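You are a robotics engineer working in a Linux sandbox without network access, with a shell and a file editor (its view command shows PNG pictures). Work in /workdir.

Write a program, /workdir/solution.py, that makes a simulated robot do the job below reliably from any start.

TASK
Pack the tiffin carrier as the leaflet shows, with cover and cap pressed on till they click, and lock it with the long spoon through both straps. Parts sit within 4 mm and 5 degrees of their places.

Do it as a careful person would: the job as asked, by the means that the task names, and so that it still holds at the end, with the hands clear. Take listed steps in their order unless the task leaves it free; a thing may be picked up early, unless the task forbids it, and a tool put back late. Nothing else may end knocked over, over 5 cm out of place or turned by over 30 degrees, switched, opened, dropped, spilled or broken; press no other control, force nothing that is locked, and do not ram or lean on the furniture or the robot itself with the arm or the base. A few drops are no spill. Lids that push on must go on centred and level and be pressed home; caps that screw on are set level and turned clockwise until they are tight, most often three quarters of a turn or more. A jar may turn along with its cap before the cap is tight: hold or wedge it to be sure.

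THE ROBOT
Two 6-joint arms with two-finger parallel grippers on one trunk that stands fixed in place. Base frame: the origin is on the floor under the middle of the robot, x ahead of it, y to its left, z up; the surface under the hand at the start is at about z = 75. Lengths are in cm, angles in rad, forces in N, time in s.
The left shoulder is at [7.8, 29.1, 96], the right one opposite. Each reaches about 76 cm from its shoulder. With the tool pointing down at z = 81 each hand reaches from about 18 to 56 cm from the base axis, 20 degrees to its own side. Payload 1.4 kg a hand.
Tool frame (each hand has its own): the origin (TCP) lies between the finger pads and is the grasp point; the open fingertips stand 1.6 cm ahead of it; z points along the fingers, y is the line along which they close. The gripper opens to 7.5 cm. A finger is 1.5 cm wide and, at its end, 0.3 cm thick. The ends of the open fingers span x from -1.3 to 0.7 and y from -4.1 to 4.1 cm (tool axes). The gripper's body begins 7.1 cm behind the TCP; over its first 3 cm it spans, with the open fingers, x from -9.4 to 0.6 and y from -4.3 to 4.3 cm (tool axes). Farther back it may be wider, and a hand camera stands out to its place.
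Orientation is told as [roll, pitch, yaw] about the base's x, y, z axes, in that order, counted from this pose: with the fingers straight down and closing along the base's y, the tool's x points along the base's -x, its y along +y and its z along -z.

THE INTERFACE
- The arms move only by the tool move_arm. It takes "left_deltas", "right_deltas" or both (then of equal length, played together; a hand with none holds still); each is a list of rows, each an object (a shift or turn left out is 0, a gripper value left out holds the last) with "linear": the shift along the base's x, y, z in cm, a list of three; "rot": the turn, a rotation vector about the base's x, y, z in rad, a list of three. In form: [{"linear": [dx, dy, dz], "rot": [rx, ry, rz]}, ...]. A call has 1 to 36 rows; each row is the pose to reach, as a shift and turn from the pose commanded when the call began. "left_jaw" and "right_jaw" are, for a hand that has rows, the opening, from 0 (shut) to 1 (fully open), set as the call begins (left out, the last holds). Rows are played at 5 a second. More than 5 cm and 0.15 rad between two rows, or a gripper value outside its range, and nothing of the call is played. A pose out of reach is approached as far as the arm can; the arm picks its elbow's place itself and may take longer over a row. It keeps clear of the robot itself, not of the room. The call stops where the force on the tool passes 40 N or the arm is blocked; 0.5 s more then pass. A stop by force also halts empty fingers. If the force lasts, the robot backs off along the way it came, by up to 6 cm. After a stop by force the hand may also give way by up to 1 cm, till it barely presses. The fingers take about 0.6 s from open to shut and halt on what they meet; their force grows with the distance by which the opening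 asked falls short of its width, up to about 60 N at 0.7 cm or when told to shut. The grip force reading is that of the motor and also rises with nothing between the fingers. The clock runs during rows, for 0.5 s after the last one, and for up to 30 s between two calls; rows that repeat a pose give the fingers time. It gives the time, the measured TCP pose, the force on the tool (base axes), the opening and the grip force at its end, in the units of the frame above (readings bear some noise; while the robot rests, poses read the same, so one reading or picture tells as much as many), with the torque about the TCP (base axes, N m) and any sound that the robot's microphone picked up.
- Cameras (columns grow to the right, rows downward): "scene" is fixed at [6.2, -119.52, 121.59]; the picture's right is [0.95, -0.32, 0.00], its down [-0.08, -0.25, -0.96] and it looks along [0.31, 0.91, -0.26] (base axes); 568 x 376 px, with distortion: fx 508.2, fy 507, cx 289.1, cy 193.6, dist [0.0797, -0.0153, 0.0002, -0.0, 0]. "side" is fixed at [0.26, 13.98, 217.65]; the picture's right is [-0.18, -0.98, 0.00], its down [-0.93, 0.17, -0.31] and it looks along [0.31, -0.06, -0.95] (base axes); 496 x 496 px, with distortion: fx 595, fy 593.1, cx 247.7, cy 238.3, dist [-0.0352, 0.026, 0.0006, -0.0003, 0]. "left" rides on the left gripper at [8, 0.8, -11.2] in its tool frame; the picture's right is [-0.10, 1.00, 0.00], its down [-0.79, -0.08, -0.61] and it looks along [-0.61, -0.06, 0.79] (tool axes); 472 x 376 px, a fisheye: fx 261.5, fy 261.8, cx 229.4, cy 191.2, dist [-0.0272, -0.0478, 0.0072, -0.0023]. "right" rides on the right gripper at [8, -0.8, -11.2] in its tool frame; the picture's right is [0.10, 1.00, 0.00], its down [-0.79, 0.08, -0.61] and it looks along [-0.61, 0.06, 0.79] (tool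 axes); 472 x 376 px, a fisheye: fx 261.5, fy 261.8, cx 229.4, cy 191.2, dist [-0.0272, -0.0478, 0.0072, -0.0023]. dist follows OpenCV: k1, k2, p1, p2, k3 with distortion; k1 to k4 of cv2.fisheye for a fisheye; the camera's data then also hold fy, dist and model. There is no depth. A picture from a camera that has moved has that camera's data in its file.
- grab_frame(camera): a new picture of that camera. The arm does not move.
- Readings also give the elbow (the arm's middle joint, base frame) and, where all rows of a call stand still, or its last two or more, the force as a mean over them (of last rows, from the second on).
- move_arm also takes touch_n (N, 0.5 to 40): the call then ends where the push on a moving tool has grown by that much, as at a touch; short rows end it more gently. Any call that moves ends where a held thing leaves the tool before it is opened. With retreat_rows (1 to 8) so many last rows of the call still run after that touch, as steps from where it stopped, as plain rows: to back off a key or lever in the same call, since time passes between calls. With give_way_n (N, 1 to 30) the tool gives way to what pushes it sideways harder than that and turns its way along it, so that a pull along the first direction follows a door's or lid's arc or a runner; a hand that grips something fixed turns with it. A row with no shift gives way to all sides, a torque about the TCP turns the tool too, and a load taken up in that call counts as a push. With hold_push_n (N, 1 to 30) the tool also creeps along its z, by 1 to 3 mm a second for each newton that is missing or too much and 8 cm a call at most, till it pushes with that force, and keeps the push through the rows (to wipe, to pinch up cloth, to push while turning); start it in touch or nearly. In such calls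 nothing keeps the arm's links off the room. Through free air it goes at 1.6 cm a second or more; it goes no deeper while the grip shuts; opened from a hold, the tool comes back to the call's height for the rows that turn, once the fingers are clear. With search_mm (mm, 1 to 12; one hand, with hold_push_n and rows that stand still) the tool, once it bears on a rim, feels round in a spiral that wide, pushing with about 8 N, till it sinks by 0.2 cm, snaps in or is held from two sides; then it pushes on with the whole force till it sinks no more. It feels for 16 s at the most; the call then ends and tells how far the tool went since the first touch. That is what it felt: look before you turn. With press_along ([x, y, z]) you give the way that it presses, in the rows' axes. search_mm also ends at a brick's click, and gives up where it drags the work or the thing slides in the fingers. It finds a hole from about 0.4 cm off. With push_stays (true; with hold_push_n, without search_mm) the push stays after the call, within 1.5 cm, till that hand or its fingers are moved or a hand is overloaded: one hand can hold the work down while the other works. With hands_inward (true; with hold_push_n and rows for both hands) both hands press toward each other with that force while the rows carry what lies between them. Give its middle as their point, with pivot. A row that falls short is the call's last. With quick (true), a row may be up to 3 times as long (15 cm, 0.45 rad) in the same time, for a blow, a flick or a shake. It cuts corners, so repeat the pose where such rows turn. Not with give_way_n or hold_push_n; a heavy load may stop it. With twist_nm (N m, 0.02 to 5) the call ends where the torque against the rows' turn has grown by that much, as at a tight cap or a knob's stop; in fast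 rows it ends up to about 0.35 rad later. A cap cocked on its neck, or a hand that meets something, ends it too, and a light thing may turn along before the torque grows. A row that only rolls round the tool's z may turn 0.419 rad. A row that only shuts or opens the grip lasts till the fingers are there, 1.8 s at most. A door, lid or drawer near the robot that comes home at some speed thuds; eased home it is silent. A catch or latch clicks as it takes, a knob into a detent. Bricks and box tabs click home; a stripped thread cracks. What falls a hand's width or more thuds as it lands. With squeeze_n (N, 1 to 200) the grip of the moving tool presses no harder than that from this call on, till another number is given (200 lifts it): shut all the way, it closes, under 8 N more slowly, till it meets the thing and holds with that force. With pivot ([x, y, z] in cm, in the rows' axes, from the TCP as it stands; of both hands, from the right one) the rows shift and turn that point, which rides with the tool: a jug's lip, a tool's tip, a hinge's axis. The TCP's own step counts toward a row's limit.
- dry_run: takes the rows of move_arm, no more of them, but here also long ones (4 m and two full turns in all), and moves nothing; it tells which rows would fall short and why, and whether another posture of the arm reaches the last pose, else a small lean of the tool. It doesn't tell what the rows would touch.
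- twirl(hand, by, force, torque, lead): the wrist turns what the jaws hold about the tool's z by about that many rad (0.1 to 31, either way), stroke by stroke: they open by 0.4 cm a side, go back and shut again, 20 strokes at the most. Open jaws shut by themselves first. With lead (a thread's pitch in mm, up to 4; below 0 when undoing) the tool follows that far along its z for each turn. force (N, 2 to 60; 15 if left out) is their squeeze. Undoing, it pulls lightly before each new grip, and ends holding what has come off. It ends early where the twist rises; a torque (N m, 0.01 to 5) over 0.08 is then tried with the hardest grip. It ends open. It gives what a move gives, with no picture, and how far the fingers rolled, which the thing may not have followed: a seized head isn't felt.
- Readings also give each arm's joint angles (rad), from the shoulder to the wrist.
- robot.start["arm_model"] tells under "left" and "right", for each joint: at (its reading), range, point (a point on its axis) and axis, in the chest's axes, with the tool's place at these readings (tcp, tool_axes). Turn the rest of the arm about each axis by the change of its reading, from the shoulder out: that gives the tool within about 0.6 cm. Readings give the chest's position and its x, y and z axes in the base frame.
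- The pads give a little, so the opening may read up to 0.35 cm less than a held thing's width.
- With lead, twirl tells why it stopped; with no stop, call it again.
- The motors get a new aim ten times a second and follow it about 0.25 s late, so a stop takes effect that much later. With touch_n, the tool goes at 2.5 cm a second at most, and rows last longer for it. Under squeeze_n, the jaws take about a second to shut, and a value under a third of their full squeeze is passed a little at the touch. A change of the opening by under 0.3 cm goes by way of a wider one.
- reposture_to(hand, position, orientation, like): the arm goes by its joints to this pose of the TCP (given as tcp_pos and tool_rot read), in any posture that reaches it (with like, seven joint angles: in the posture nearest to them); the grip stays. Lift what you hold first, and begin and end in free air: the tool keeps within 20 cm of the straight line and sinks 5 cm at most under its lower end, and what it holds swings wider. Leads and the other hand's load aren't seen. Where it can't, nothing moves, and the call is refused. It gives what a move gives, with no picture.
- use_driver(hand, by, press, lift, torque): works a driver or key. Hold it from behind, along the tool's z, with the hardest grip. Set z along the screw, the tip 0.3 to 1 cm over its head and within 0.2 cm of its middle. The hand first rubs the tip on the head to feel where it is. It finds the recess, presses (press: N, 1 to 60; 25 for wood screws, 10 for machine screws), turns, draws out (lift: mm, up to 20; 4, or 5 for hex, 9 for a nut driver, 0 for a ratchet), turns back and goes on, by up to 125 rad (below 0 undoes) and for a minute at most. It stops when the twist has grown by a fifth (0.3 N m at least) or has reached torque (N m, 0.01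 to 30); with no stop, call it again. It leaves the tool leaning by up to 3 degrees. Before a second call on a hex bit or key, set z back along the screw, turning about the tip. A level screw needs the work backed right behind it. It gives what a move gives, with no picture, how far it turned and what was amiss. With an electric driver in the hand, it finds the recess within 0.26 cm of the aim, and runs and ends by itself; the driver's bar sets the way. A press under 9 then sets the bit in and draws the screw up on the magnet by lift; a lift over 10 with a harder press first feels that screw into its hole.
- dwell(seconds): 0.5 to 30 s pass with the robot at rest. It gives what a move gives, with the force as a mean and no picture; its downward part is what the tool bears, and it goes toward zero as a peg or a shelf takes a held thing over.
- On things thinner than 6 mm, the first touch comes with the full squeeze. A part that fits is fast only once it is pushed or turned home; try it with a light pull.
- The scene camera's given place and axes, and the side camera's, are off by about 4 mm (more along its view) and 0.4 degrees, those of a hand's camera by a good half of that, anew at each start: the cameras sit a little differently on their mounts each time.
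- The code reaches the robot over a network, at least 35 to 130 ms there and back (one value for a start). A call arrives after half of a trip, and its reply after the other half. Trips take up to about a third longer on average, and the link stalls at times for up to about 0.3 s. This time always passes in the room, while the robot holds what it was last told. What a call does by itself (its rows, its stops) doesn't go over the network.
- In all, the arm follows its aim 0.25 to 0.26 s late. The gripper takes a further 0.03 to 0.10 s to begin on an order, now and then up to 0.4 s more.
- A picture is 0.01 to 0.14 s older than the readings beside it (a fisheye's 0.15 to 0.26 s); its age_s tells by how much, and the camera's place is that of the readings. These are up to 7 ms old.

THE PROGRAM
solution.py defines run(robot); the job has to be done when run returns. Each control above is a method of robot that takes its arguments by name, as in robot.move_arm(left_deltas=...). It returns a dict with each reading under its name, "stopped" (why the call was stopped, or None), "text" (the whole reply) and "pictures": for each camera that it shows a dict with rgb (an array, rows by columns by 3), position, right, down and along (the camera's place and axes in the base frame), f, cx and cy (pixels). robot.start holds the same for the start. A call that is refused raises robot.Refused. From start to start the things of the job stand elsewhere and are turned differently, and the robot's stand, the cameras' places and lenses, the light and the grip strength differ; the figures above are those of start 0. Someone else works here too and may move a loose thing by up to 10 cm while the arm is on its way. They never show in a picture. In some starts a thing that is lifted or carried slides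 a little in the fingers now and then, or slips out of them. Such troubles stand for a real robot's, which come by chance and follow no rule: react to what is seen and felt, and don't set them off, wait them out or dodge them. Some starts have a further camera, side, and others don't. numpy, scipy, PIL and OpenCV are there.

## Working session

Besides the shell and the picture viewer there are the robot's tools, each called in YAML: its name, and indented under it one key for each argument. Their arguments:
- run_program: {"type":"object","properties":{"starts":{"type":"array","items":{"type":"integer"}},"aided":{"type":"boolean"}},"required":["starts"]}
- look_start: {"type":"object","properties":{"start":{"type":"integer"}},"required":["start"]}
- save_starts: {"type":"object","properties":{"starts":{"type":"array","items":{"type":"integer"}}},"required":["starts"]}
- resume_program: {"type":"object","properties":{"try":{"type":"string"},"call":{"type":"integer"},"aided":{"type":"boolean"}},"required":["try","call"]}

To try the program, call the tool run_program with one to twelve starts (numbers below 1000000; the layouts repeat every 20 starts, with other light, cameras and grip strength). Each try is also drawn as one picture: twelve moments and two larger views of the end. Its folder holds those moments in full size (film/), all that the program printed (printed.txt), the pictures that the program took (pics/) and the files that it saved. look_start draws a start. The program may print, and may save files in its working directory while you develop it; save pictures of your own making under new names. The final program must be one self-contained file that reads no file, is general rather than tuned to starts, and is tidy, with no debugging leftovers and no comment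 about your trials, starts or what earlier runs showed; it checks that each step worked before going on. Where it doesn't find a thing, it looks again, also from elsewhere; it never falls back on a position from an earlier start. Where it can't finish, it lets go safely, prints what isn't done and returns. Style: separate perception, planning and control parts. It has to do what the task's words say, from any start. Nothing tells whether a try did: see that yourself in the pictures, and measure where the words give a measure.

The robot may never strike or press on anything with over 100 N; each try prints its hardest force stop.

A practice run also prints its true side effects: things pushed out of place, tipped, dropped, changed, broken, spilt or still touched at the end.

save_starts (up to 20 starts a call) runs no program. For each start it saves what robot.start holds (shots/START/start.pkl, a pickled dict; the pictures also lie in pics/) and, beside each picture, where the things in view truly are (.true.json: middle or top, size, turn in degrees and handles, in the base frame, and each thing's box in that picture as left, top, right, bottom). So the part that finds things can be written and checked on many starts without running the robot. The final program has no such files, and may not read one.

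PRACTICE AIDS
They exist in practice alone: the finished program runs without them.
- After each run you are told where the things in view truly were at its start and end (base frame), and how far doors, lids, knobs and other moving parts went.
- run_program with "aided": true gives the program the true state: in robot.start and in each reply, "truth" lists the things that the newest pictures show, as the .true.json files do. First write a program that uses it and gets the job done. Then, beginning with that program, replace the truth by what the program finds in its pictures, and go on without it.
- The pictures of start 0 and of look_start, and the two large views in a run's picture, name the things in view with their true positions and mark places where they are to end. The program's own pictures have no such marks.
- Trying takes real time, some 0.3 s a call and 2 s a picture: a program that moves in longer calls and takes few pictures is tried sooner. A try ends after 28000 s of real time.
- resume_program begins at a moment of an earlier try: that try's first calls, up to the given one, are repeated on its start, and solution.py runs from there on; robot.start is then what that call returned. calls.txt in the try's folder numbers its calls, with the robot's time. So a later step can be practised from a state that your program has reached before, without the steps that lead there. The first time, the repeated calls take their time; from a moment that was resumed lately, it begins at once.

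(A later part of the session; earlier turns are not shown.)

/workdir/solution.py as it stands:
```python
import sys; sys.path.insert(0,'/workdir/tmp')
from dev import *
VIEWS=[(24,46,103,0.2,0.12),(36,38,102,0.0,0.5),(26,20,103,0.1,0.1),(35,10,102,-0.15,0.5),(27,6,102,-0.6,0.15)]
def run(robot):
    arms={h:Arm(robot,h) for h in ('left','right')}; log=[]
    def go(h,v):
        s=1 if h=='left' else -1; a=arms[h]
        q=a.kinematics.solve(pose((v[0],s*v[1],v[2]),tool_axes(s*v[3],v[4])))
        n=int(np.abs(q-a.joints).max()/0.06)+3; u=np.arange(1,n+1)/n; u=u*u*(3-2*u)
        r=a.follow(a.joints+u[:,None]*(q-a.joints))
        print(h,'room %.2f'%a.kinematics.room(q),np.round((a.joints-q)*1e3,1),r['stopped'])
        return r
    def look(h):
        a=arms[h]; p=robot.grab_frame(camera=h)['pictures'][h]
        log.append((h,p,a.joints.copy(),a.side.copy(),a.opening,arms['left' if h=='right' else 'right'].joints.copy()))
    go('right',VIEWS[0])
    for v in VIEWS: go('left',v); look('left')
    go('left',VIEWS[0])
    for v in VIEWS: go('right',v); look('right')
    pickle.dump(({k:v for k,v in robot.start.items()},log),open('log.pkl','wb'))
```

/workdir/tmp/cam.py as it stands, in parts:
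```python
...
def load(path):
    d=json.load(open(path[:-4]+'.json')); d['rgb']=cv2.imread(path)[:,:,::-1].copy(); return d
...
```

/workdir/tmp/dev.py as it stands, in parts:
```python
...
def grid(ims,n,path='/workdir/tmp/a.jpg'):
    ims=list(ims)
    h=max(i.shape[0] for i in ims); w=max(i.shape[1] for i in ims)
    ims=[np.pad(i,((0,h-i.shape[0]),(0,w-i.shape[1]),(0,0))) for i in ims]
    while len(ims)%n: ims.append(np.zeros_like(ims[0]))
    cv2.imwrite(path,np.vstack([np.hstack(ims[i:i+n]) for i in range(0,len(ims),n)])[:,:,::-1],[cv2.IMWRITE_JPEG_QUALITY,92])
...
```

run_program:
  starts: [20,21,22,23,24,25,26,27,28,29,30,31]

```text
start 20: the program ran to its end; ended at 45 s after 22 calls; force stops 0; side effects: none; picture: runs/010_start20/film.png
truly, at the start (base frame, cm): carrier frame middle [47.6, 3.5, 82.6], turned -116.0 degrees; dal tin middle [33.0, 21.8, 77.8], turned -93.0 degrees; rice tin middle [32.0, -16.4, 77.8], turned -171.0 degrees; bread tin middle [32.5, 36.6, 77.8], turned 92.0 degrees; pickle pot middle [45.6, 44.7, 77.1], turned 26.0 degrees; carrier lid middle [33.6, -33.9, 77.8], turned 72.0 degrees; locking spoon middle [48.0, -21.5, 76.9], turned -90.0 degrees; dal cover middle [33.1, 2.6, 75.7], turned 23.0 degrees; pot cap middle [42.5, 33.5, 76.3], turned -20.0 degrees; first tiffin board middle [39.2, 29.4, 75.4], turned -93.0 degrees; tumbler middle [58.0, 19.5, 79.6], turned -90.0 degrees; teaspoon middle [54.5, 33.0, 75.7], turned -84.0 degrees; second tiffin board middle [42.0, -23.5, 76.0], turned -90.0 degrees; mug middle [71.5, 17.5, 79.7], turned 110.0 degrees
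truly, at the end (base frame, cm): carrier frame middle [47.6, 3.5, 82.6], turned -116.0 degrees; dal tin middle [33.0, 21.8, 77.8], turned -93.0 degrees; rice tin middle [32.0, -16.4, 77.8], turned -171.0 degrees; bread tin middle [32.5, 36.6, 77.8], turned 92.0 degrees; pickle pot middle [45.6, 44.7, 77.1], turned 26.0 degrees; carrier lid middle [33.6, -33.9, 77.8], turned 72.0 degrees; locking spoon middle [48.0, -21.5, 76.9], turned -90.0 degrees; dal cover middle [33.1, 2.6, 75.7], turned 23.0 degrees; pot cap middle [42.5, 33.5, 76.3], turned -20.0 degrees; second tiffin board middle [42.0, -23.5, 76.0], turned -90.0 degrees; first tiffin board middle [39.2, 29.4, 75.4], turned -93.0 degrees; teaspoon middle [54.5, 33.0, 75.7], turned -84.0 degrees
right room 0.11 [ 0.1 -5.9  6.6  2.9 -0.3  0.9] None
left room 0.11 [ 2.2 -6.1  5.9  3.2 -0.6  7.3] None
left room 0.56 [ 2.1  2.1 -5.4  5.   2.3 -4.1] None
left room 0.09 [ 1.8  6.5  4.8 -7.3  5.1  5.5] None
left room 0.53 [-7.2  0.2 -3.5  1.9 -3.9 -8.6] None
left room 0.17 [ 0.5  1.9 -6.1  5.4 -5.2 -2.5] None
left room 0.11 [-1.7  1.   4.6  1.3  2.5  3.6] None
right room 0.11 [-3.   4.8 -0.7 -0.4 -0.6 -2.2] None
right room 0.56 [-1.2 -4.4  0.6 -0.2 -0.7  1.2] None
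right room 0.09 [ 0.1 11.7 -5.2  1.1  1.4 -0.5] None
right room 0.53 [-0.1  2.4 -6.2  6.5 -1.4  0.5] None
right room 0.17 [ 0.8 -8.3 10.9 -7.5  1.  -1.3] None

start 21: the program ran to its end; ended at 43 s after 22 calls; force stops 0; side effects: none; picture: runs/010_start21/film.png
truly, at the start (base frame, cm): carrier frame middle [44.0, -6.3, 82.6], turned 14.0 degrees; dal tin middle [40.1, 13.0, 77.8], turned -90.0 degrees; rice tin middle [36.5, -22.6, 77.8], turned 155.0 degrees; bread tin middle [37.9, 31.3, 77.8], turned 144.0 degrees; pickle pot middle [51.1, 27.9, 77.1], turned -116.0 degrees; carrier lid middle [38.9, -42.0, 77.8], turned -24.0 degrees; locking spoon middle [52.9, -31.0, 76.9], turned -87.0 degrees; dal cover middle [52.3, 12.5, 76.5], turned -90.0 degrees; pot cap middle [50.1, 37.7, 76.1], turned -169.0 degrees; first tiffin board middle [45.8, 21.0, 75.4], turned -90.0 degrees; second tiffin board middle [47.0, -33.2, 76.0], turned -87.0 degrees; teaspoon middle [59.5, 23.0, 75.7], turned -84.0 degrees; tumbler middle [63.0, 9.5, 79.6], turned -90.0 degrees
truly, at the end (base frame, cm): carrier frame middle [44.0, -6.3, 82.6], turned 14.0 degrees; dal tin middle [40.1, 13.0, 77.8], turned -90.0 degrees; rice tin middle [36.5, -22.6, 77.8], turned 155.0 degrees; bread tin middle [37.9, 31.3, 77.8], turned 144.0 degrees; pickle pot middle [51.1, 27.9, 77.1], turned -116.0 degrees; carrier lid middle [38.9, -42.0, 77.8], turned -24.0 degrees; locking spoon middle [52.9, -31.0, 76.9], turned -87.0 degrees; dal cover middle [52.3, 12.5, 76.5], turned -90.0 degrees; pot cap middle [50.1, 37.7, 76.1], turned -169.0 degrees; first tiffin board middle [45.8, 21.0, 75.4], turned -90.0 degrees; second tiffin board middle [47.0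, -33.2, 76.0], turned -87.0 degrees
right room 0.11 [ 0.5  0.5  4.2  6.1  0.8 -3. ] None
left room 0.11 [ 2.6 -5.1  9.3  3.5 -0.4  2. ] None
left room 0.56 [-4.3  2.8 -4.5 -4.9 -1.4 -6.4] None
left room 0.09 [ 1.1  5.1  0.6 -2.4  2.2  3. ] None
left room 0.53 [ 3.6  3.2 -7.6  4.5  2.   3.2] None
left room 0.16 [-0.8  2.1 -2.1  1.5  2.1 -1.9] None
left room 0.11 [-5.3 -7.   5.7  1.5  0.5 -3.3] None
right room 0.11 [-2.7 -3.3 -1.2 -0.9 -0.4  1.6] None
right room 0.56 [-2.9 -4.3  0.7 -1.5 -3.9 -3.6] None
right room 0.09 [-0.9 12.9 -5.7 -4.2 -7.1  2.3] None
right room 0.53 [ 2.3 -9.1  5.3 -1.1 -0.8 -0.9] None
right room 0.16 [ 1.8  2.5 -3.9  4.1  2.7  1.9] None

start 22: the program ran to its end; ended at 40 s after 22 calls; force stops 0; side effects: none; picture: runs/010_start22/film.png
truly, at the start (base frame, cm): carrier frame middle [54.4, 4.1, 82.6], turned -32.0 degrees; dal tin middle [41.9, 23.4, 77.8], turned 11.0 degrees; rice tin middle [39.6, -10.8, 77.8], turned -91.0 degrees; bread tin middle [40.2, 48.0, 77.8], turned -68.0 degrees; pickle pot middle [57.5, 52.3, 76.3], turned 177.0 degrees; carrier lid middle [46.1, -33.7, 77.8], turned 94.0 degrees; locking spoon middle [54.9, -21.3, 76.9], turned -85.0 degrees; dal cover middle [40.1, 5.4, 75.7], turned -82.0 degrees; pot cap middle [45.8, 35.1, 76.3], turned 117.0 degrees; holder cap middle [35.5, -48.4, 76.4], turned -49.0 degrees; toothpick holder middle [37.9, -46.1, 76.4], turned -46.0 degrees; first tiffin board middle [44.6, 32.5, 75.4], turned -89.0 degrees; curry plate middle [39.6, -61.7, 76.4], turned -50.0 degrees; tumbler middle [63.0, 19.5, 79.6], turned -90.0 degrees; teaspoon middle [59.5, 33.0, 75.7], turned -84.0 degrees; second tiffin board middle [49.1, -23.9, 76.0],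 turned -85.0 degrees
truly, at the end (base frame, cm): carrier frame middle [54.4, 4.1, 82.6], turned -32.0 degrees; dal tin middle [41.9, 23.4, 77.8], turned 11.0 degrees; rice tin middle [39.6, -10.8, 77.8], turned -91.0 degrees; bread tin middle [40.2, 48.0, 77.8], turned -68.0 degrees; pickle pot middle [57.5, 52.3, 76.3], turned 177.0 degrees; carrier lid middle [46.1, -33.7, 77.8], turned 94.0 degrees; locking spoon middle [54.9, -21.3, 76.9], turned -85.0 degrees; dal cover middle [40.1, 5.4, 75.7], turned -82.0 degrees; pot cap middle [45.8, 35.1, 76.3], turned 117.0 degrees; first tiffin board middle [44.6, 32.5, 75.4], turned -89.0 degrees; second tiffin board middle [49.1, -23.9, 76.0], turned -85.0 degrees
right room 0.11 [ 1.1 -2.2 -0.8  0.8  2.  -1.7] None
left room 0.11 [-1.4 -2.1  5.8 -0.1  0.3 -0.2] None
left room 0.56 [-1.4 -0.9 -0.1 -4.   0.7 -5.4] None
left room 0.09 [ 0.   7.7 -0.5  3.   0.1  1.6] None
left room 0.53 [  1.6   3.1 -10.2   6.5  -1.   -1.1] None
left room 0.16 [-4.7 -5.3  7.3 -0.9 -4.6 -4.7] None
left room 0.11 [-0.6 -4.7  4.   1.8  2.1  3.4] None
right room 0.11 [-1.   2.1  5.  -3.5 -0.6 -2.2] None
right room 0.56 [ 1.5  2.6 -1.3 -0.5  1.   1.2] None
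right room 0.09 [-1.3  8.1  4.8  0.4 -2.8  0.3] None
right room 0.53 [-4.7 -3.4  0.9 -5.2 -6.2  0.2] None
right room 0.16 [ 0.8 -1.3 -5.7  5.1  0.7  1.8] None

start 23: the program ran to its end; ended at 43 s after 22 calls; force stops 0; side effects: none; picture: runs/010_start23/film.png
truly, at the start (base frame, cm): carrier frame middle [42.2, 3.1, 82.6], turned -89.0 degrees; dal tin middle [40.1, 19.0, 77.8], turned 94.0 degrees; rice tin middle [31.3, -12.8, 77.8], turned -74.0 degrees; bread tin middle [30.1, 39.0, 77.8], turned -90.0 degrees; pickle pot middle [24.7, 28.9, 77.1], turned -159.0 degrees; carrier lid middle [31.3, -33.6, 77.8], turned 30.0 degrees; locking spoon middle [46.2, -21.3, 76.9], turned -84.0 degrees; dal cover middle [40.9, 33.3, 76.5], turned 178.0 degrees; pot cap middle [29.3, 3.8, 75.5], turned 52.0 degrees; second tiffin board middle [40.5, -24.0, 76.0], turned -84.0 degrees; first tiffin board middle [35.8, 31.0, 75.4], turned -90.0 degrees; tumbler middle [53.0, 19.5, 79.6], turned -90.0 degrees; teaspoon middle [49.5, 33.0, 75.7], turned -84.0 degrees; leaflet middle [66.0, -21.5, 88.3], turned -90.0 degrees; toothpick holder middle [27.8, -46.1, 76.4], turned -46.0 degrees; mug middle [66.5, 17.5, 79.7], turned 110.0 degrees
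truly, at the end (base frame, cm): carrier frame middle [42.2, 3.1, 82.6], turned -89.0 degrees; dal tin middle [40.1, 19.0, 77.8], turned 94.0 degrees; rice tin middle [31.3, -12.8, 77.8], turned -74.0 degrees; bread tin middle [30.1, 39.0, 77.8], turned -90.0 degrees; pickle pot middle [24.7, 28.9, 77.1], turned -159.0 degrees; carrier lid middle [31.3, -33.6, 77.8], turned 30.0 degrees; locking spoon middle [46.2, -21.3, 76.9], turned -84.0 degrees; dal cover middle [40.9, 33.3, 76.5], turned 178.0 degrees; pot cap middle [29.3, 3.8, 75.5], turned 52.0 degrees; first tiffin board middle [35.8, 31.0, 75.4], turned -90.0 degrees; second tiffin board middle [40.5, -24.0, 76.0], turned -84.0 degrees; teaspoon middle [49.5, 33.0, 75.7], turned -84.0 degrees; tumbler middle [53.0, 19.5, 79.6], turned -90.0 degrees
right room 0.11 [ 1.  -5.7  8.   5.6 -4.4 -5.4] None
left room 0.11 [-4.1 -0.9 -0.7  3.4  1.3 -0. ] None
left room 0.56 [ 2.8  0.5 -1.3 -0.2  0.2 -0.3] None
left room 0.09 [-2.8  8.5 -1.8  0.6 -0.6 -0.2] None
left room 0.53 [ 2.1 -3.  -2.7 -6.1 -1.7  3.7] None
left room 0.16 [ 0.6  0.6  1.3  0.1  0.1 -2.5] None
left room 0.11 [ 4.9 -2.7  4.2  5.  -0.7  3.2] None
right room 0.11 [-0.1  6.2 -0.7 -3.8  3.5  2.7] None
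right room 0.56 [-0.6 -0.4 -3.   2.2  0.4  1.4] None
right room 0.09 [ 0.9  9.5 -5.1 -1.4  1.3 -3.9] None
right room 0.53 [ 2.2  0.7 -2.3 -3.3  4.   5.2] None
right room 0.16 [ 2.  -4.6  6.7 -4.5  3.1  2.9] None

start 24: the program ran to its end; ended at 41 s after 22 calls; force stops 0; side effects: none; picture: runs/010_start24/film.png
truly, at the start (base frame, cm): carrier frame middle [41.9, -6.7, 82.6], turned 35.0 degrees; dal tin middle [32.7, 25.0, 77.8], turned -122.0 degrees; rice tin middle [34.3, -23.8, 77.8], turned -121.0 degrees; bread tin middle [40.4, 43.5, 77.0], turned -162.0 degrees; pickle pot middle [53.0, 36.4, 76.9], turned -14.0 degrees; carrier lid middle [35.0, -43.5, 77.8], turned 88.0 degrees; locking spoon middle [49.2, -32.8, 76.9], turned -95.0 degrees; dal cover middle [47.3, 12.5, 76.5], turned -90.0 degrees; pot cap middle [37.6, 7.7, 76.3], turned 153.0 degrees; second tiffin board middle [43.0, -34.2, 76.0], turned -95.0 degrees; first tiffin board middle [40.8, 21.0, 75.4], turned -90.0 degrees; tumbler middle [58.0, 9.5, 79.6], turned -90.0 degrees; teaspoon middle [54.5, 23.0, 75.7], turned -84.0 degrees
truly, at the end (base frame, cm): carrier frame middle [41.9, -6.7, 82.6], turned 35.0 degrees; dal tin middle [32.7, 25.0, 77.8], turned -122.0 degrees; rice tin middle [34.3, -23.8, 77.8], turned -121.0 degrees; bread tin middle [40.4, 43.5, 77.0], turned -162.0 degrees; pickle pot middle [53.0, 36.4, 76.9], turned -14.0 degrees; carrier lid middle [35.0, -43.5, 77.8], turned 88.0 degrees; locking spoon middle [49.2, -32.8, 76.9], turned -95.0 degrees; dal cover middle [47.3, 12.5, 76.5], turned -90.0 degrees; pot cap middle [37.6, 7.7, 76.3], turned 153.0 degrees; first tiffin board middle [40.8, 21.0, 75.4],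 turned -90.0 degrees; tumbler middle [58.0, 9.5, 79.6], turned -90.0 degrees; second tiffin board middle [43.0, -34.2, 76.0], turned -95.0 degrees
right room 0.11 [-2.2 -9.6 11.2  2.5 -1.4 -1.4] None
left room 0.11 [ 1.  -1.4  0.9  0.2 -0.5  4. ] None
left room 0.56 [ 0.2 -3.3  2.9 -2.2  1.9 -1.9] None
left room 0.09 [ 2.4  9.1 -1.2 -0.5 -1.   6. ] None
left room 0.53 [-0.8 -2.3 -0.   0.6  1.  -2.1] None
left room 0.16 [-2.3 -5.  -1.1  6.1 -0.  -0.3] None
left room 0.11 [-2.  -1.9  3.1  1.9  3.7 -2.8] None
right room 0.11 [  0.1  13.8 -10.2   1.8  -3.9  -8.1] None
right room 0.56 [-1.7 -3.6  0.4  1.  -3.1  1.5] None
right room 0.09 [ 6.6  5.6 -1.6  1.   4.7  4.8] None
right room 0.53 [ 0.7 -3.   1.7  1.9 -1.  -1. ] None
right room 0.16 [-3.8 -8.1  5.7 -3.5  5.4 -1. ] None

start 25: the program ran to its end; ended at 40 s after 22 calls; force stops 0; side effects: none; picture: runs/010_start25/film.png
truly, at the start (base frame, cm): carrier frame middle [57.1, 0.1, 82.6], turned -109.0 degrees; dal tin middle [38.6, 18.0, 77.8], turned -92.0 degrees; rice tin middle [39.7, -0.6, 77.0], turned 18.0 degrees; bread tin middle [35.7, 35.9, 77.8], turned -46.0 degrees; pickle pot middle [49.2, 43.0, 76.8], turned -172.0 degrees; carrier lid middle [42.2, -38.0, 77.8], turned 33.0 degrees; locking spoon middle [55.4, -24.8, 76.9], turned -81.0 degrees; dal cover middle [50.8, 17.2, 76.5], turned -92.0 degrees; pot cap middle [58.3, 45.8, 75.5], turned -107.0 degrees; toothpick holder middle [37.8, -51.1, 76.4], turned -46.0 degrees; holder cap middle [35.4, -53.4, 76.4], turned -49.0 degrees; first tiffin board middle [44.5, 25.9, 75.4], turned -92.0 degrees; second tiffin board middle [49.8, -27.7, 76.0], turned -81.0 degrees; curry plate middle [39.6, -66.7, 76.4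], turned -50.0 degrees; teaspoon middle [59.5, 28.0, 75.7], turned -84.0 degrees; tumbler middle [63.0, 14.5, 79.6], turned -90.0 degrees
truly, at the end (base frame, cm): carrier frame middle [57.1, 0.1, 82.6], turned -109.0 degrees; dal tin middle [38.6, 18.0, 77.8], turned -92.0 degrees; rice tin middle [39.7, -0.6, 77.0], turned 18.0 degrees; bread tin middle [35.7, 35.9, 77.8], turned -46.0 degrees; pickle pot middle [49.2, 43.0, 76.8], turned -172.0 degrees; carrier lid middle [42.2, -38.0, 77.8], turned 33.0 degrees; locking spoon middle [55.4, -24.8, 76.9], turned -81.0 degrees; dal cover middle [50.8, 17.2, 76.5], turned -92.0 degrees; pot cap middle [58.3, 45.8, 75.5], turned -107.0 degrees; first tiffin board middle [44.5, 25.9, 75.4], turned -92.0 degrees; second tiffin board middle [49.8, -27.7, 76.0], turned -81.0 degrees
right room 0.11 [ 5.4 -5.   4.4 -0.8  2.8  1.5] None
left room 0.11 [ 0.9 -4.1  3.4 -7.1  2.3  3.4] None
left room 0.56 [ 1.2 -2.2 -0.1  5.2 -1.3  3.2] None
left room 0.09 [ 0.4  6.9  3.  -3.8 -2.7 -3.9] None
left room 0.53 [ -1.7   5.9 -12.4  -2.7   4.6   4.2] None
left room 0.16 [-5.2 -6.6  2.   3.7 -4.6 -8. ] None
left room 0.11 [ 3.7 -5.6  8.8  3.   3.1  5. ] None
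right room 0.11 [-5.6  7.5 -3.6  4.8 -3.7 -3.1] None
right room 0.56 [ 2.7  3.3 -2.7  1.5 -0.2  3.8] None
right room 0.09 [-2.9  7.2 -1.1  0.4 -0.6 -3.5] None
right room 0.53 [-1.3  1.7 -3.4 -1.8 -2.4 -2. ] None
right room 0.16 [-1.5 -7.7  9.4 -7.5 -2.8 -0.7] None

start 26: the program ran to its end; ended at 43 s after 22 calls; force stops 0; side effects: none; picture: runs/010_start26/film.png
truly, at the start (base frame, cm): carrier frame middle [46.0, -4.2, 82.6], turned -75.0 degrees; dal tin middle [37.6, 14.5, 77.8], turned -2.0 degrees; rice tin middle [29.7, -18.4, 77.8], turned -71.0 degrees; bread tin middle [41.3, 43.6, 77.6], turned 159.0 degrees; pickle pot middle [24.7, 44.9, 76.3], turned 1.0 degrees; carrier lid middle [28.7, -38.1, 77.8], turned -140.0 degrees; locking spoon middle [45.0, -27.9, 76.9], turned -94.0 degrees; dal cover middle [31.9, 0.5, 75.7], turned -74.0 degrees; pot cap middle [23.5, 30.1, 76.1], turned 170.0 degrees; first tiffin board middle [35.8, 26.0, 75.4], turned -90.0 degrees; tumbler middle [53.0, 14.5, 79.6], turned -90.0 degrees; teaspoon middle [49.5, 28.0, 75.7], turned -84.0 degrees; second tiffin board middle [38.9, -29.6, 76.0], turned -94.0 degrees; mug middle [66.5, 12.5, 79.7], turned 110.0 degrees
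truly, at the end (base frame, cm): carrier frame middle [46.0, -4.2, 82.6], turned -75.0 degrees; dal tin middle [37.6, 14.5, 77.8], turned -2.0 degrees; rice tin middle [29.7, -18.4, 77.8], turned -71.0 degrees; bread tin middle [41.3, 43.6, 77.6], turned 159.0 degrees; pickle pot middle [24.7, 44.9, 76.3], turned 1.0 degrees; carrier lid middle [28.7, -38.1, 77.8], turned -140.0 degrees; locking spoon middle [45.0, -27.9, 76.9], turned -94.0 degrees; dal cover middle [31.9, 0.5, 75.7], turned -74.0 degrees; pot cap middle [23.5, 30.1, 76.1], turned 170.0 degrees; first tiffin board middle [35.8, 26.0, 75.4], turned -90.0 degrees; second tiffin board middle [38.9, -29.6, 76.0], turned -94.0 degrees; tumbler middle [53.0, 14.5, 79.6], turned -90.0 degrees; teaspoon middle [49.5, 28.0, 75.7], turned -84.0 degrees
right room 0.11 [-0.6  3.3 -4.6  9.9  0.9 -2. ] None
left room 0.11 [ 1.4 -2.  -7.8  4.   1.9  8.1] None
left room 0.56 [ 0.5  1.1  1.4  1.4 -0.7 -4.3] None
left room 0.09 [-2.8  9.   3.2 -2.3  0.7 -2.3] None
left room 0.53 [ 4.6 -3.1 -0.   1.8  0.4 -3.5] None
left room 0.16 [ 0.  -4.9  5.6 -4.1  1.5  2.1] None
left room 0.11 [-2.7 -0.8 -2.4  9.5 -3.   2.6] None
right room 0.11 [ -2.9 -11.4  10.2  -8.7  -0.6   0.7] None
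right room 0.56 [ 4.8 -6.   1.8  6.2  0.2  8.3] None
right room 0.09 [-3.3 10.9  1.8 -9.1 -1.7 -7.1] None
right room 0.53 [-0.8 -3.4 -0.7 -0.6 -0.4 -1.8] None
right room 0.16 [-0.6 -5.3 -1.8  0.3  2.   2.2] None

start 27: the program ran to its end; ended at 44 s after 22 calls; force stops 0; side effects: none; picture: runs/010_start27/film.png
truly, at the start (base frame, cm): carrier frame middle [50.4, -14.5, 82.6], turned -131.0 degrees; dal tin middle [32.9, 2.5, 77.8], turned -153.0 degrees; rice tin middle [40.6, -28.7, 77.8], turned -179.0 degrees; bread tin middle [32.5, 27.9, 77.7], turned -114.0 degrees; pickle pot middle [51.0, 34.4, 76.3], turned -119.0 degrees; carrier lid middle [34.9, -51.5, 77.8], turned 104.0 degrees; locking spoon middle [49.7, -41.2, 76.9], turned -93.0 degrees; dal cover middle [33.3, -15.9, 75.7], turned 59.0 degrees; pot cap middle [45.7, 13.8, 76.3], turned 59.0 degrees; first tiffin board middle [40.8, 11.0, 75.4], turned -90.0 degrees; teaspoon middle [54.5, 13.0, 75.7], turned -84.0 degrees; tumbler middle [58.0, -0.5, 79.6], turned -90.0 degrees; second tiffin board middle [43.6, -43.0, 76.0], turned -93.0 degrees
truly, at the end (base frame, cm): carrier frame middle [50.4, -14.5, 82.6], turned -131.0 degrees; dal tin middle [32.9, 2.5, 77.8], turned -153.0 degrees; rice tin middle [40.6, -28.7, 77.8], turned -179.0 degrees; bread tin middle [32.5, 27.9, 77.7], turned -114.0 degrees; pickle pot middle [51.0, 34.4, 76.3], turned -119.0 degrees; carrier lid middle [34.9, -51.5, 77.8], turned 104.0 degrees; locking spoon middle [49.7, -41.2, 76.9], turned -93.0 degrees; dal cover middle [33.3, -15.9, 75.7], turned 59.0 degrees; pot cap middle [45.7, 13.8, 76.3], turned 59.0 degrees; first tiffin board middle [40.8, 11.0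, 75.4], turned -90.0 degrees; tumbler middle [58.0, -0.5, 79.6], turned -90.0 degrees; teaspoon middle [54.5, 13.0, 75.7], turned -84.0 degrees
right room 0.11 [-0.4 -2.9  5.3 -5.9 -2.  -1.2] None
left room 0.11 [-1.2 -0.1  3.2  4.3  3.4 -4.7] None
left room 0.56 [-1.6 -2.6 -1.5  2.3  0.7  0.1] None
left room 0.09 [ 5.   7.9  1.2 -4.4  4.1  3.8] None
left room 0.53 [ -3.8   4.7 -11.5   6.9  -4.8   1. ] None
left room 0.16 [ 3.2 -1.9  2.7 -3.1  1.   3.2] None
left room 0.11 [-3.2 -4.7  5.1  1.4 -3.2 -0.1] None
right room 0.11 [-2.2  2.9 -0.1  4.  -2.3 -1.5] None
right room 0.56 [ 1.9 -1.3 -0.2  7.4  1.5 -0.9] None
right room 0.09 [-0.1  5.3  0.7 -2.3  2.5  0.1] None
right room 0.53 [-1.8  4.9 -7.5  4.5 -3.  -1.2] None
right room 0.16 [ 0.2 -2.   2.1  1.9 -0.   3.2] None

start 28: the program ran to its end; ended at 39 s after 22 calls; force stops 0; side effects: none; picture: runs/010_start28/film.png
truly, at the start (base frame, cm): carrier frame middle [55.4, -16.1, 82.6], turned -112.0 degrees; dal tin middle [39.7, 5.0, 77.8], turned -88.0 degrees; rice tin middle [37.3, -24.1, 77.5], turned -14.0 degrees; bread tin middle [40.4, 26.6, 77.8], turned 94.0 degrees; pickle pot middle [49.4, 13.5, 77.1], turned 119.0 degrees; carrier lid middle [40.6, -46.9, 77.8], turned -61.0 degrees; locking spoon middle [53.0, -41.5, 76.9], turned -90.0 degrees; dal cover middle [51.9, 4.9, 76.5], turned -88.0 degrees; pot cap middle [42.3, 16.2, 76.3], turned -123.0 degrees; second tiffin board middle [47.0, -43.5, 76.0], turned -90.0 degrees; first tiffin board middle [45.2, 13.2, 75.4], turned -88.0 degrees
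truly, at the end (base frame, cm): carrier frame middle [55.4, -16.1, 82.6], turned -112.0 degrees; dal tin middle [39.7, 5.0, 77.8], turned -88.0 degrees; rice tin middle [37.3, -24.1, 77.5], turned -14.0 degrees; bread tin middle [40.4, 26.6, 77.8], turned 94.0 degrees; pickle pot middle [49.4, 13.5, 77.1], turned 119.0 degrees; carrier lid middle [40.6, -46.9, 77.8], turned -61.0 degrees; locking spoon middle [53.0, -41.5, 76.9], turned -90.0 degrees; dal cover middle [51.9, 4.9, 76.5], turned -88.0 degrees; pot cap middle [42.3, 16.2, 76.3], turned -123.0 degrees; first tiffin board middle [45.2, 13.2, 75.4], turned -88.0 degrees; tumbler middle [63.0, -0.5, 79.6], turned -90.0 degrees
right room 0.11 [-1.4 -1.8  4.9 -1.1 -1.8 -4.5] None
left room 0.11 [ 1.3 -1.   2.1 -4.  -1.3  4.2] None
left room 0.56 [-0.1 -3.5  3.2  0.1  3.1  1.7] None
left room 0.09 [-0.5  8.  -1.1 -1.  -0.3 -0.8] None
left room 0.53 [ 2.3  1.4 -2.8 -5.9  0.7  1.1] None
left room 0.16 [-0.9 -1.4  0.2  2.7 -1.5  1.1] None
left room 0.11 [-1.9 -3.   4.2  2.3  0.3 -0.7] None
right room 0.11 [-3.  -6.4  2.7 -5.2 -2.4  0.5] None
right room 0.56 [ 0.  -6.1  2.7  2.5 -0.8  2.8] None
right room 0.09 [ 1.   9.6 -3.6  1.1 -1.6  0.3] None
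right room 0.53 [-0.4  1.3 -1.7  1.9  0.7  2.7] None
right room 0.16 [ 1.4 -3.9  3.5 -2.   2.9  1.3] None

start 29: the program ran to its end; ended at 39 s after 22 calls; force stops 0; side effects: none; picture: runs/010_start29/film.png
truly, at the start (base frame, cm): carrier frame middle [52.3, -13.0, 82.6], turned 12.0 degrees; dal tin middle [45.1, 3.0, 77.8], turned -90.0 degrees; rice tin middle [48.1, -28.0, 77.8], turned 21.0 degrees; bread tin middle [47.6, 22.3, 77.8], turned -95.0 degrees; pickle pot middle [57.6, 31.2, 76.3], turned -1.0 degrees; carrier lid middle [51.8, -52.9, 77.8], turned 167.0 degrees; locking spoon middle [62.4, -39.5, 76.9], turned -90.0 degrees; dal cover middle [57.3, 2.5, 76.5], turned -90.0 degrees; pot cap middle [37.7, 13.6, 75.9], turned -116.0 degrees; second tiffin board middle [56.4, -41.5, 76.0], turned -90.0 degrees; first tiffin board middle [50.8, 11.0, 75.4], turned -90.0 degrees
truly, at the end (base frame, cm): carrier frame middle [52.3, -13.0, 82.6], turned 12.0 degrees; dal tin middle [45.1, 3.0, 77.8], turned -90.0 degrees; rice tin middle [48.1, -28.0, 77.8], turned 21.0 degrees; bread tin middle [47.6, 22.3, 77.8], turned -95.0 degrees; pickle pot middle [57.6, 31.2, 76.3], turned -1.0 degrees; carrier lid middle [51.8, -52.9, 77.8], turned 167.0 degrees; locking spoon middle [62.4, -39.5, 76.9], turned -90.0 degrees; dal cover middle [57.3, 2.5, 76.5], turned -90.0 degrees; pot cap middle [37.7, 13.6, 75.9], turned -116.0 degrees; first tiffin board middle [50.8, 11.0, 75.4], turned -90.0 degrees
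right room 0.11 [-2.2 -2.6  4.   4.5 -0.5 -1.5] None
left room 0.11 [-0.9 -1.4  5.5 -3.4 -3.  -2.8] None
left room 0.56 [-0.1 -0.7 -3.9 -2.7  4.  -2.9] None
left room 0.09 [-0.4  7.1  3.5  0.3  2.9  3.1] None
left room 0.53 [-0.  -0.9 -4.3  3.3  1.3  0.4] None
left room 0.16 [ 0.5 -1.8  3.4 -1.9 -3.1  0.5] None
left room 0.11 [-2.6 -9.5  9.2  2.9 -1.5 -1.4] None
right room 0.11 [ 2.9  0.5  1.7 -5.6 -2.2 -2.9] None
right room 0.56 [-0.8  1.6  0.5  1.1 -0.2  3.2] None
right room 0.09 [ 0.4 10.1 -4.  -1.8 -4.8 -1.4] None
right room 0.53 [-0.6 -6.2  1.2  1.2 -5.2  0.4] None
right room 0.16 [ 4.7  0.  -1.4 -1.3  5.9  0.6] None

start 30: the program ran to its end; ended at 38 s after 22 calls; force stops 0; side effects: none; picture: runs/010_start30/film.png
truly, at the start (base frame, cm): carrier frame middle [45.2, -17.0, 82.6], turned -145.0 degrees; dal tin middle [43.4, 0.1, 77.8], turned -75.0 degrees; rice tin middle [43.0, -34.9, 77.8], turned -136.0 degrees; bread tin middle [42.6, 23.2, 77.8], turned 48.0 degrees; pickle pot middle [62.7, 29.7, 76.3], turned 117.0 degrees; carrier lid middle [41.3, -51.9, 77.8], turned -54.0 degrees; locking spoon middle [58.0, -43.0, 76.9], turned -92.0 degrees; dal cover middle [57.1, 3.2, 76.5], turned -90.0 degrees; pot cap middle [54.9, 19.7, 76.3], turned 175.0 degrees; second tiffin board middle [51.9, -44.9, 76.0], turned -92.0 degrees; first tiffin board middle [50.6, 11.7, 75.4], turned -90.0 degrees
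truly, at the end (base frame, cm): carrier frame middle [45.2, -17.0, 82.6], turned -145.0 degrees; dal tin middle [43.4, 0.1, 77.8], turned -75.0 degrees; rice tin middle [43.0, -34.9, 77.8], turned -136.0 degrees; bread tin middle [42.6, 23.2, 77.8], turned 48.0 degrees; pickle pot middle [62.7, 29.7, 76.3], turned 117.0 degrees; carrier lid middle [41.3, -51.9, 77.8], turned -54.0 degrees; locking spoon middle [58.0, -43.0, 76.9], turned -92.0 degrees; dal cover middle [57.1, 3.2, 76.5], turned -90.0 degrees; pot cap middle [54.9, 19.7, 76.3], turned 175.0 degrees; first tiffin board middle [50.6, 11.7, 75.4], turned -90.0 degrees
right room 0.11 [-2.4 -2.5  2.6  4.5 -2.1 -8.6] None
left room 0.11 [-1.  -0.4 -4.   4.5 -0.  -0. ] None
left room 0.56 [-2.4 -0.4 -0.1  3.4 -1.   0. ] None
left room 0.09 [-1.3  7.2  4.9 -4.9 -0.7 -1.6] None
left room 0.53 [ 3.4  0.6 -5.4 -3.8  3.3  6.7] None
left room 0.16 [-0.1  0.6 -4.5  5.  -4.9 -7.1] None
left room 0.11 [-0.1 -9.4  8.7  3.   4.5  1. ] None
right room 0.11 [ 2.4  5.5 -1.5 -3.5  1.1  6.3] None
right room 0.56 [ 5.  -1.1  0.2 -1.1  3.6  0.3] None
right room 0.09 [ 0.2 14.2 -2.1  0.  -0.8  1.8] None
right room 0.53 [-0.8 -2.4 -4.6 -2.2  4.4  3.2] None
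right room 0.16 [-5.9 -4.6  2.5  0.8 -5.6 -4.9] None

start 31: the program ran to its end; ended at 45 s after 22 calls; force stops 0; side effects: none; picture: runs/010_start31/film.png
truly, at the start (base frame, cm): carrier frame middle [49.1, 0.7, 82.6], turned -84.0 degrees; dal tin middle [25.9, 7.6, 77.0], turned -51.0 degrees; rice tin middle [27.9, -14.5, 77.8], turned -84.0 degrees; bread tin middle [26.0, 42.7, 77.8], turned -140.0 degrees; pickle pot middle [31.3, 24.2, 77.1], turned 152.0 degrees; carrier lid middle [32.8, -31.3, 77.8], turned -92.0 degrees; locking spoon middle [44.9, -21.8, 76.9], turned -92.0 degrees; dal cover middle [41.7, 16.3, 76.5], turned 171.0 degrees; pot cap middle [44.5, 48.4, 75.9], turned -156.0 degrees; first tiffin board middle [34.9, 30.4, 75.4], turned -89.0 degrees; second tiffin board middle [38.8, -23.6, 76.0], turned -92.0 degrees; tumbler middle [53.0, 19.5, 79.6], turned -90.0 degrees; teaspoon middle [49.5, 33.0, 75.7], turned -84.0 degrees; toothpick holder middle [27.9, -46.1, 76.4], turned -46.0 degrees
truly, at the end (base frame, cm): carrier frame middle [49.1, 0.7, 82.6], turned -84.0 degrees; dal tin middle [25.9, 7.6, 77.0], turned -51.0 degrees; rice tin middle [27.9, -14.5, 77.8], turned -84.0 degrees; bread tin middle [26.0, 42.7, 77.8], turned -140.0 degrees; pickle pot middle [31.3, 24.2, 77.1], turned 152.0 degrees; carrier lid middle [32.8, -31.3, 77.8], turned -92.0 degrees; locking spoon middle [44.9, -21.8, 76.9], turned -92.0 degrees; dal cover middle [41.7, 16.3, 76.5], turned 171.0 degrees; pot cap middle [44.5, 48.4, 75.9], turned -156.0 degrees; second tiffin board middle [38.8, -23.6, 76.0], turned -92.0 degrees; first tiffin board middle [34.9, 30.4, 75.4], turned -89.0 degrees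; teaspoon middle [49.5, 33.0, 75.7], turned -84.0 degrees; tumbler middle [53.0, 19.5, 79.6], turned -90.0 degrees; leaflet middle [67.1, -21.6, 88.3], turned -91.0 degrees
right room 0.11 [ 2.7 -1.8  2.4 -3.2  0.6 -2.1] None
left room 0.11 [ 3.  -1.8  3.  -3.  -3.5  8.9] None
left room 0.56 [ 2.5 -6.2  4.8 -2.8  3.5 -1.9] None
left room 0.09 [-2.3 10.9  0.7  2.4  1.6 -3.9] None
left room 0.53 [-3.7 -1.  -6.2  0.4 -0.2 -6. ] None
left room 0.16 [-2.7 -4.5  3.1  2.1 -2.9  0.3] None
left room 0.11 [-3.   3.3 -0.9  1.7  1.3  0.2] None
right room 0.11 [-2.9 -6.9  4.   3.6 -3.5  5.1] None
right room 0.56 [-3.9  6.5 -8.3  5.9 -3.5  0.4] None
right room 0.09 [ 4.9 11.  -3.4  1.   3.3  1.3] None
right room 0.53 [-0.8 -3.   0.2 -2.9 -2.3  3.2] None
right room 0.16 [-2.6 -8.2  8.9 -2.6  0.5  0.3] None
```

```bash
cd /workdir; ls runs
```

```text
002_start1
003_start0
004_start0
005_start0
006_start3
007_start0
007_start5
007_start9
008_start20
009_start0
009_start5
010_start20
010_start21
010_start22
010_start23
010_start24
010_start25
010_start26
010_start27
010_start28
010_start29
010_start30
010_start31
```

```bash
cd /workdir; sed -i "/print(h,'room/d" solution.py; cd tmp; cat > v2.py <<'E'
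from dev import *
ims=[]
for st in sys.argv[1:]:
    S,log=pickle.load(open(glob.glob(f'/workdir/runs/01[01]_start{st}/log.pkl')[0],'rb'))
    ims+=[cv2.resize(np.asarray(l[1]['rgb'])[::-1,::-1].copy(),None,fx=.75,fy=.75,interpolation=cv2.INTER_AREA) for l in log]
print({k:v for k,v in log[0][1].items() if k!='rgb'})
grid(ims,5)
E
OMP_NUM_THREADS=1 python v2.py 29 31
```

```text
{'position': array([ 14.76,  45.09, 113.17]), 'right': array([-0.1 ,  1.  ,  0.02]), 'down': array([0.71, 0.06, 0.7 ]), 'along': array([ 0.7 ,  0.08, -0.71]), 'f': 261.5, 'cx': 229.4, 'cy': 191.2, 'fy': 261.8, 'dist': array([-0.03, -0.05,  0.01, -0.  ]), 'model': 'fisheye', 'age_s': 0.161}
```

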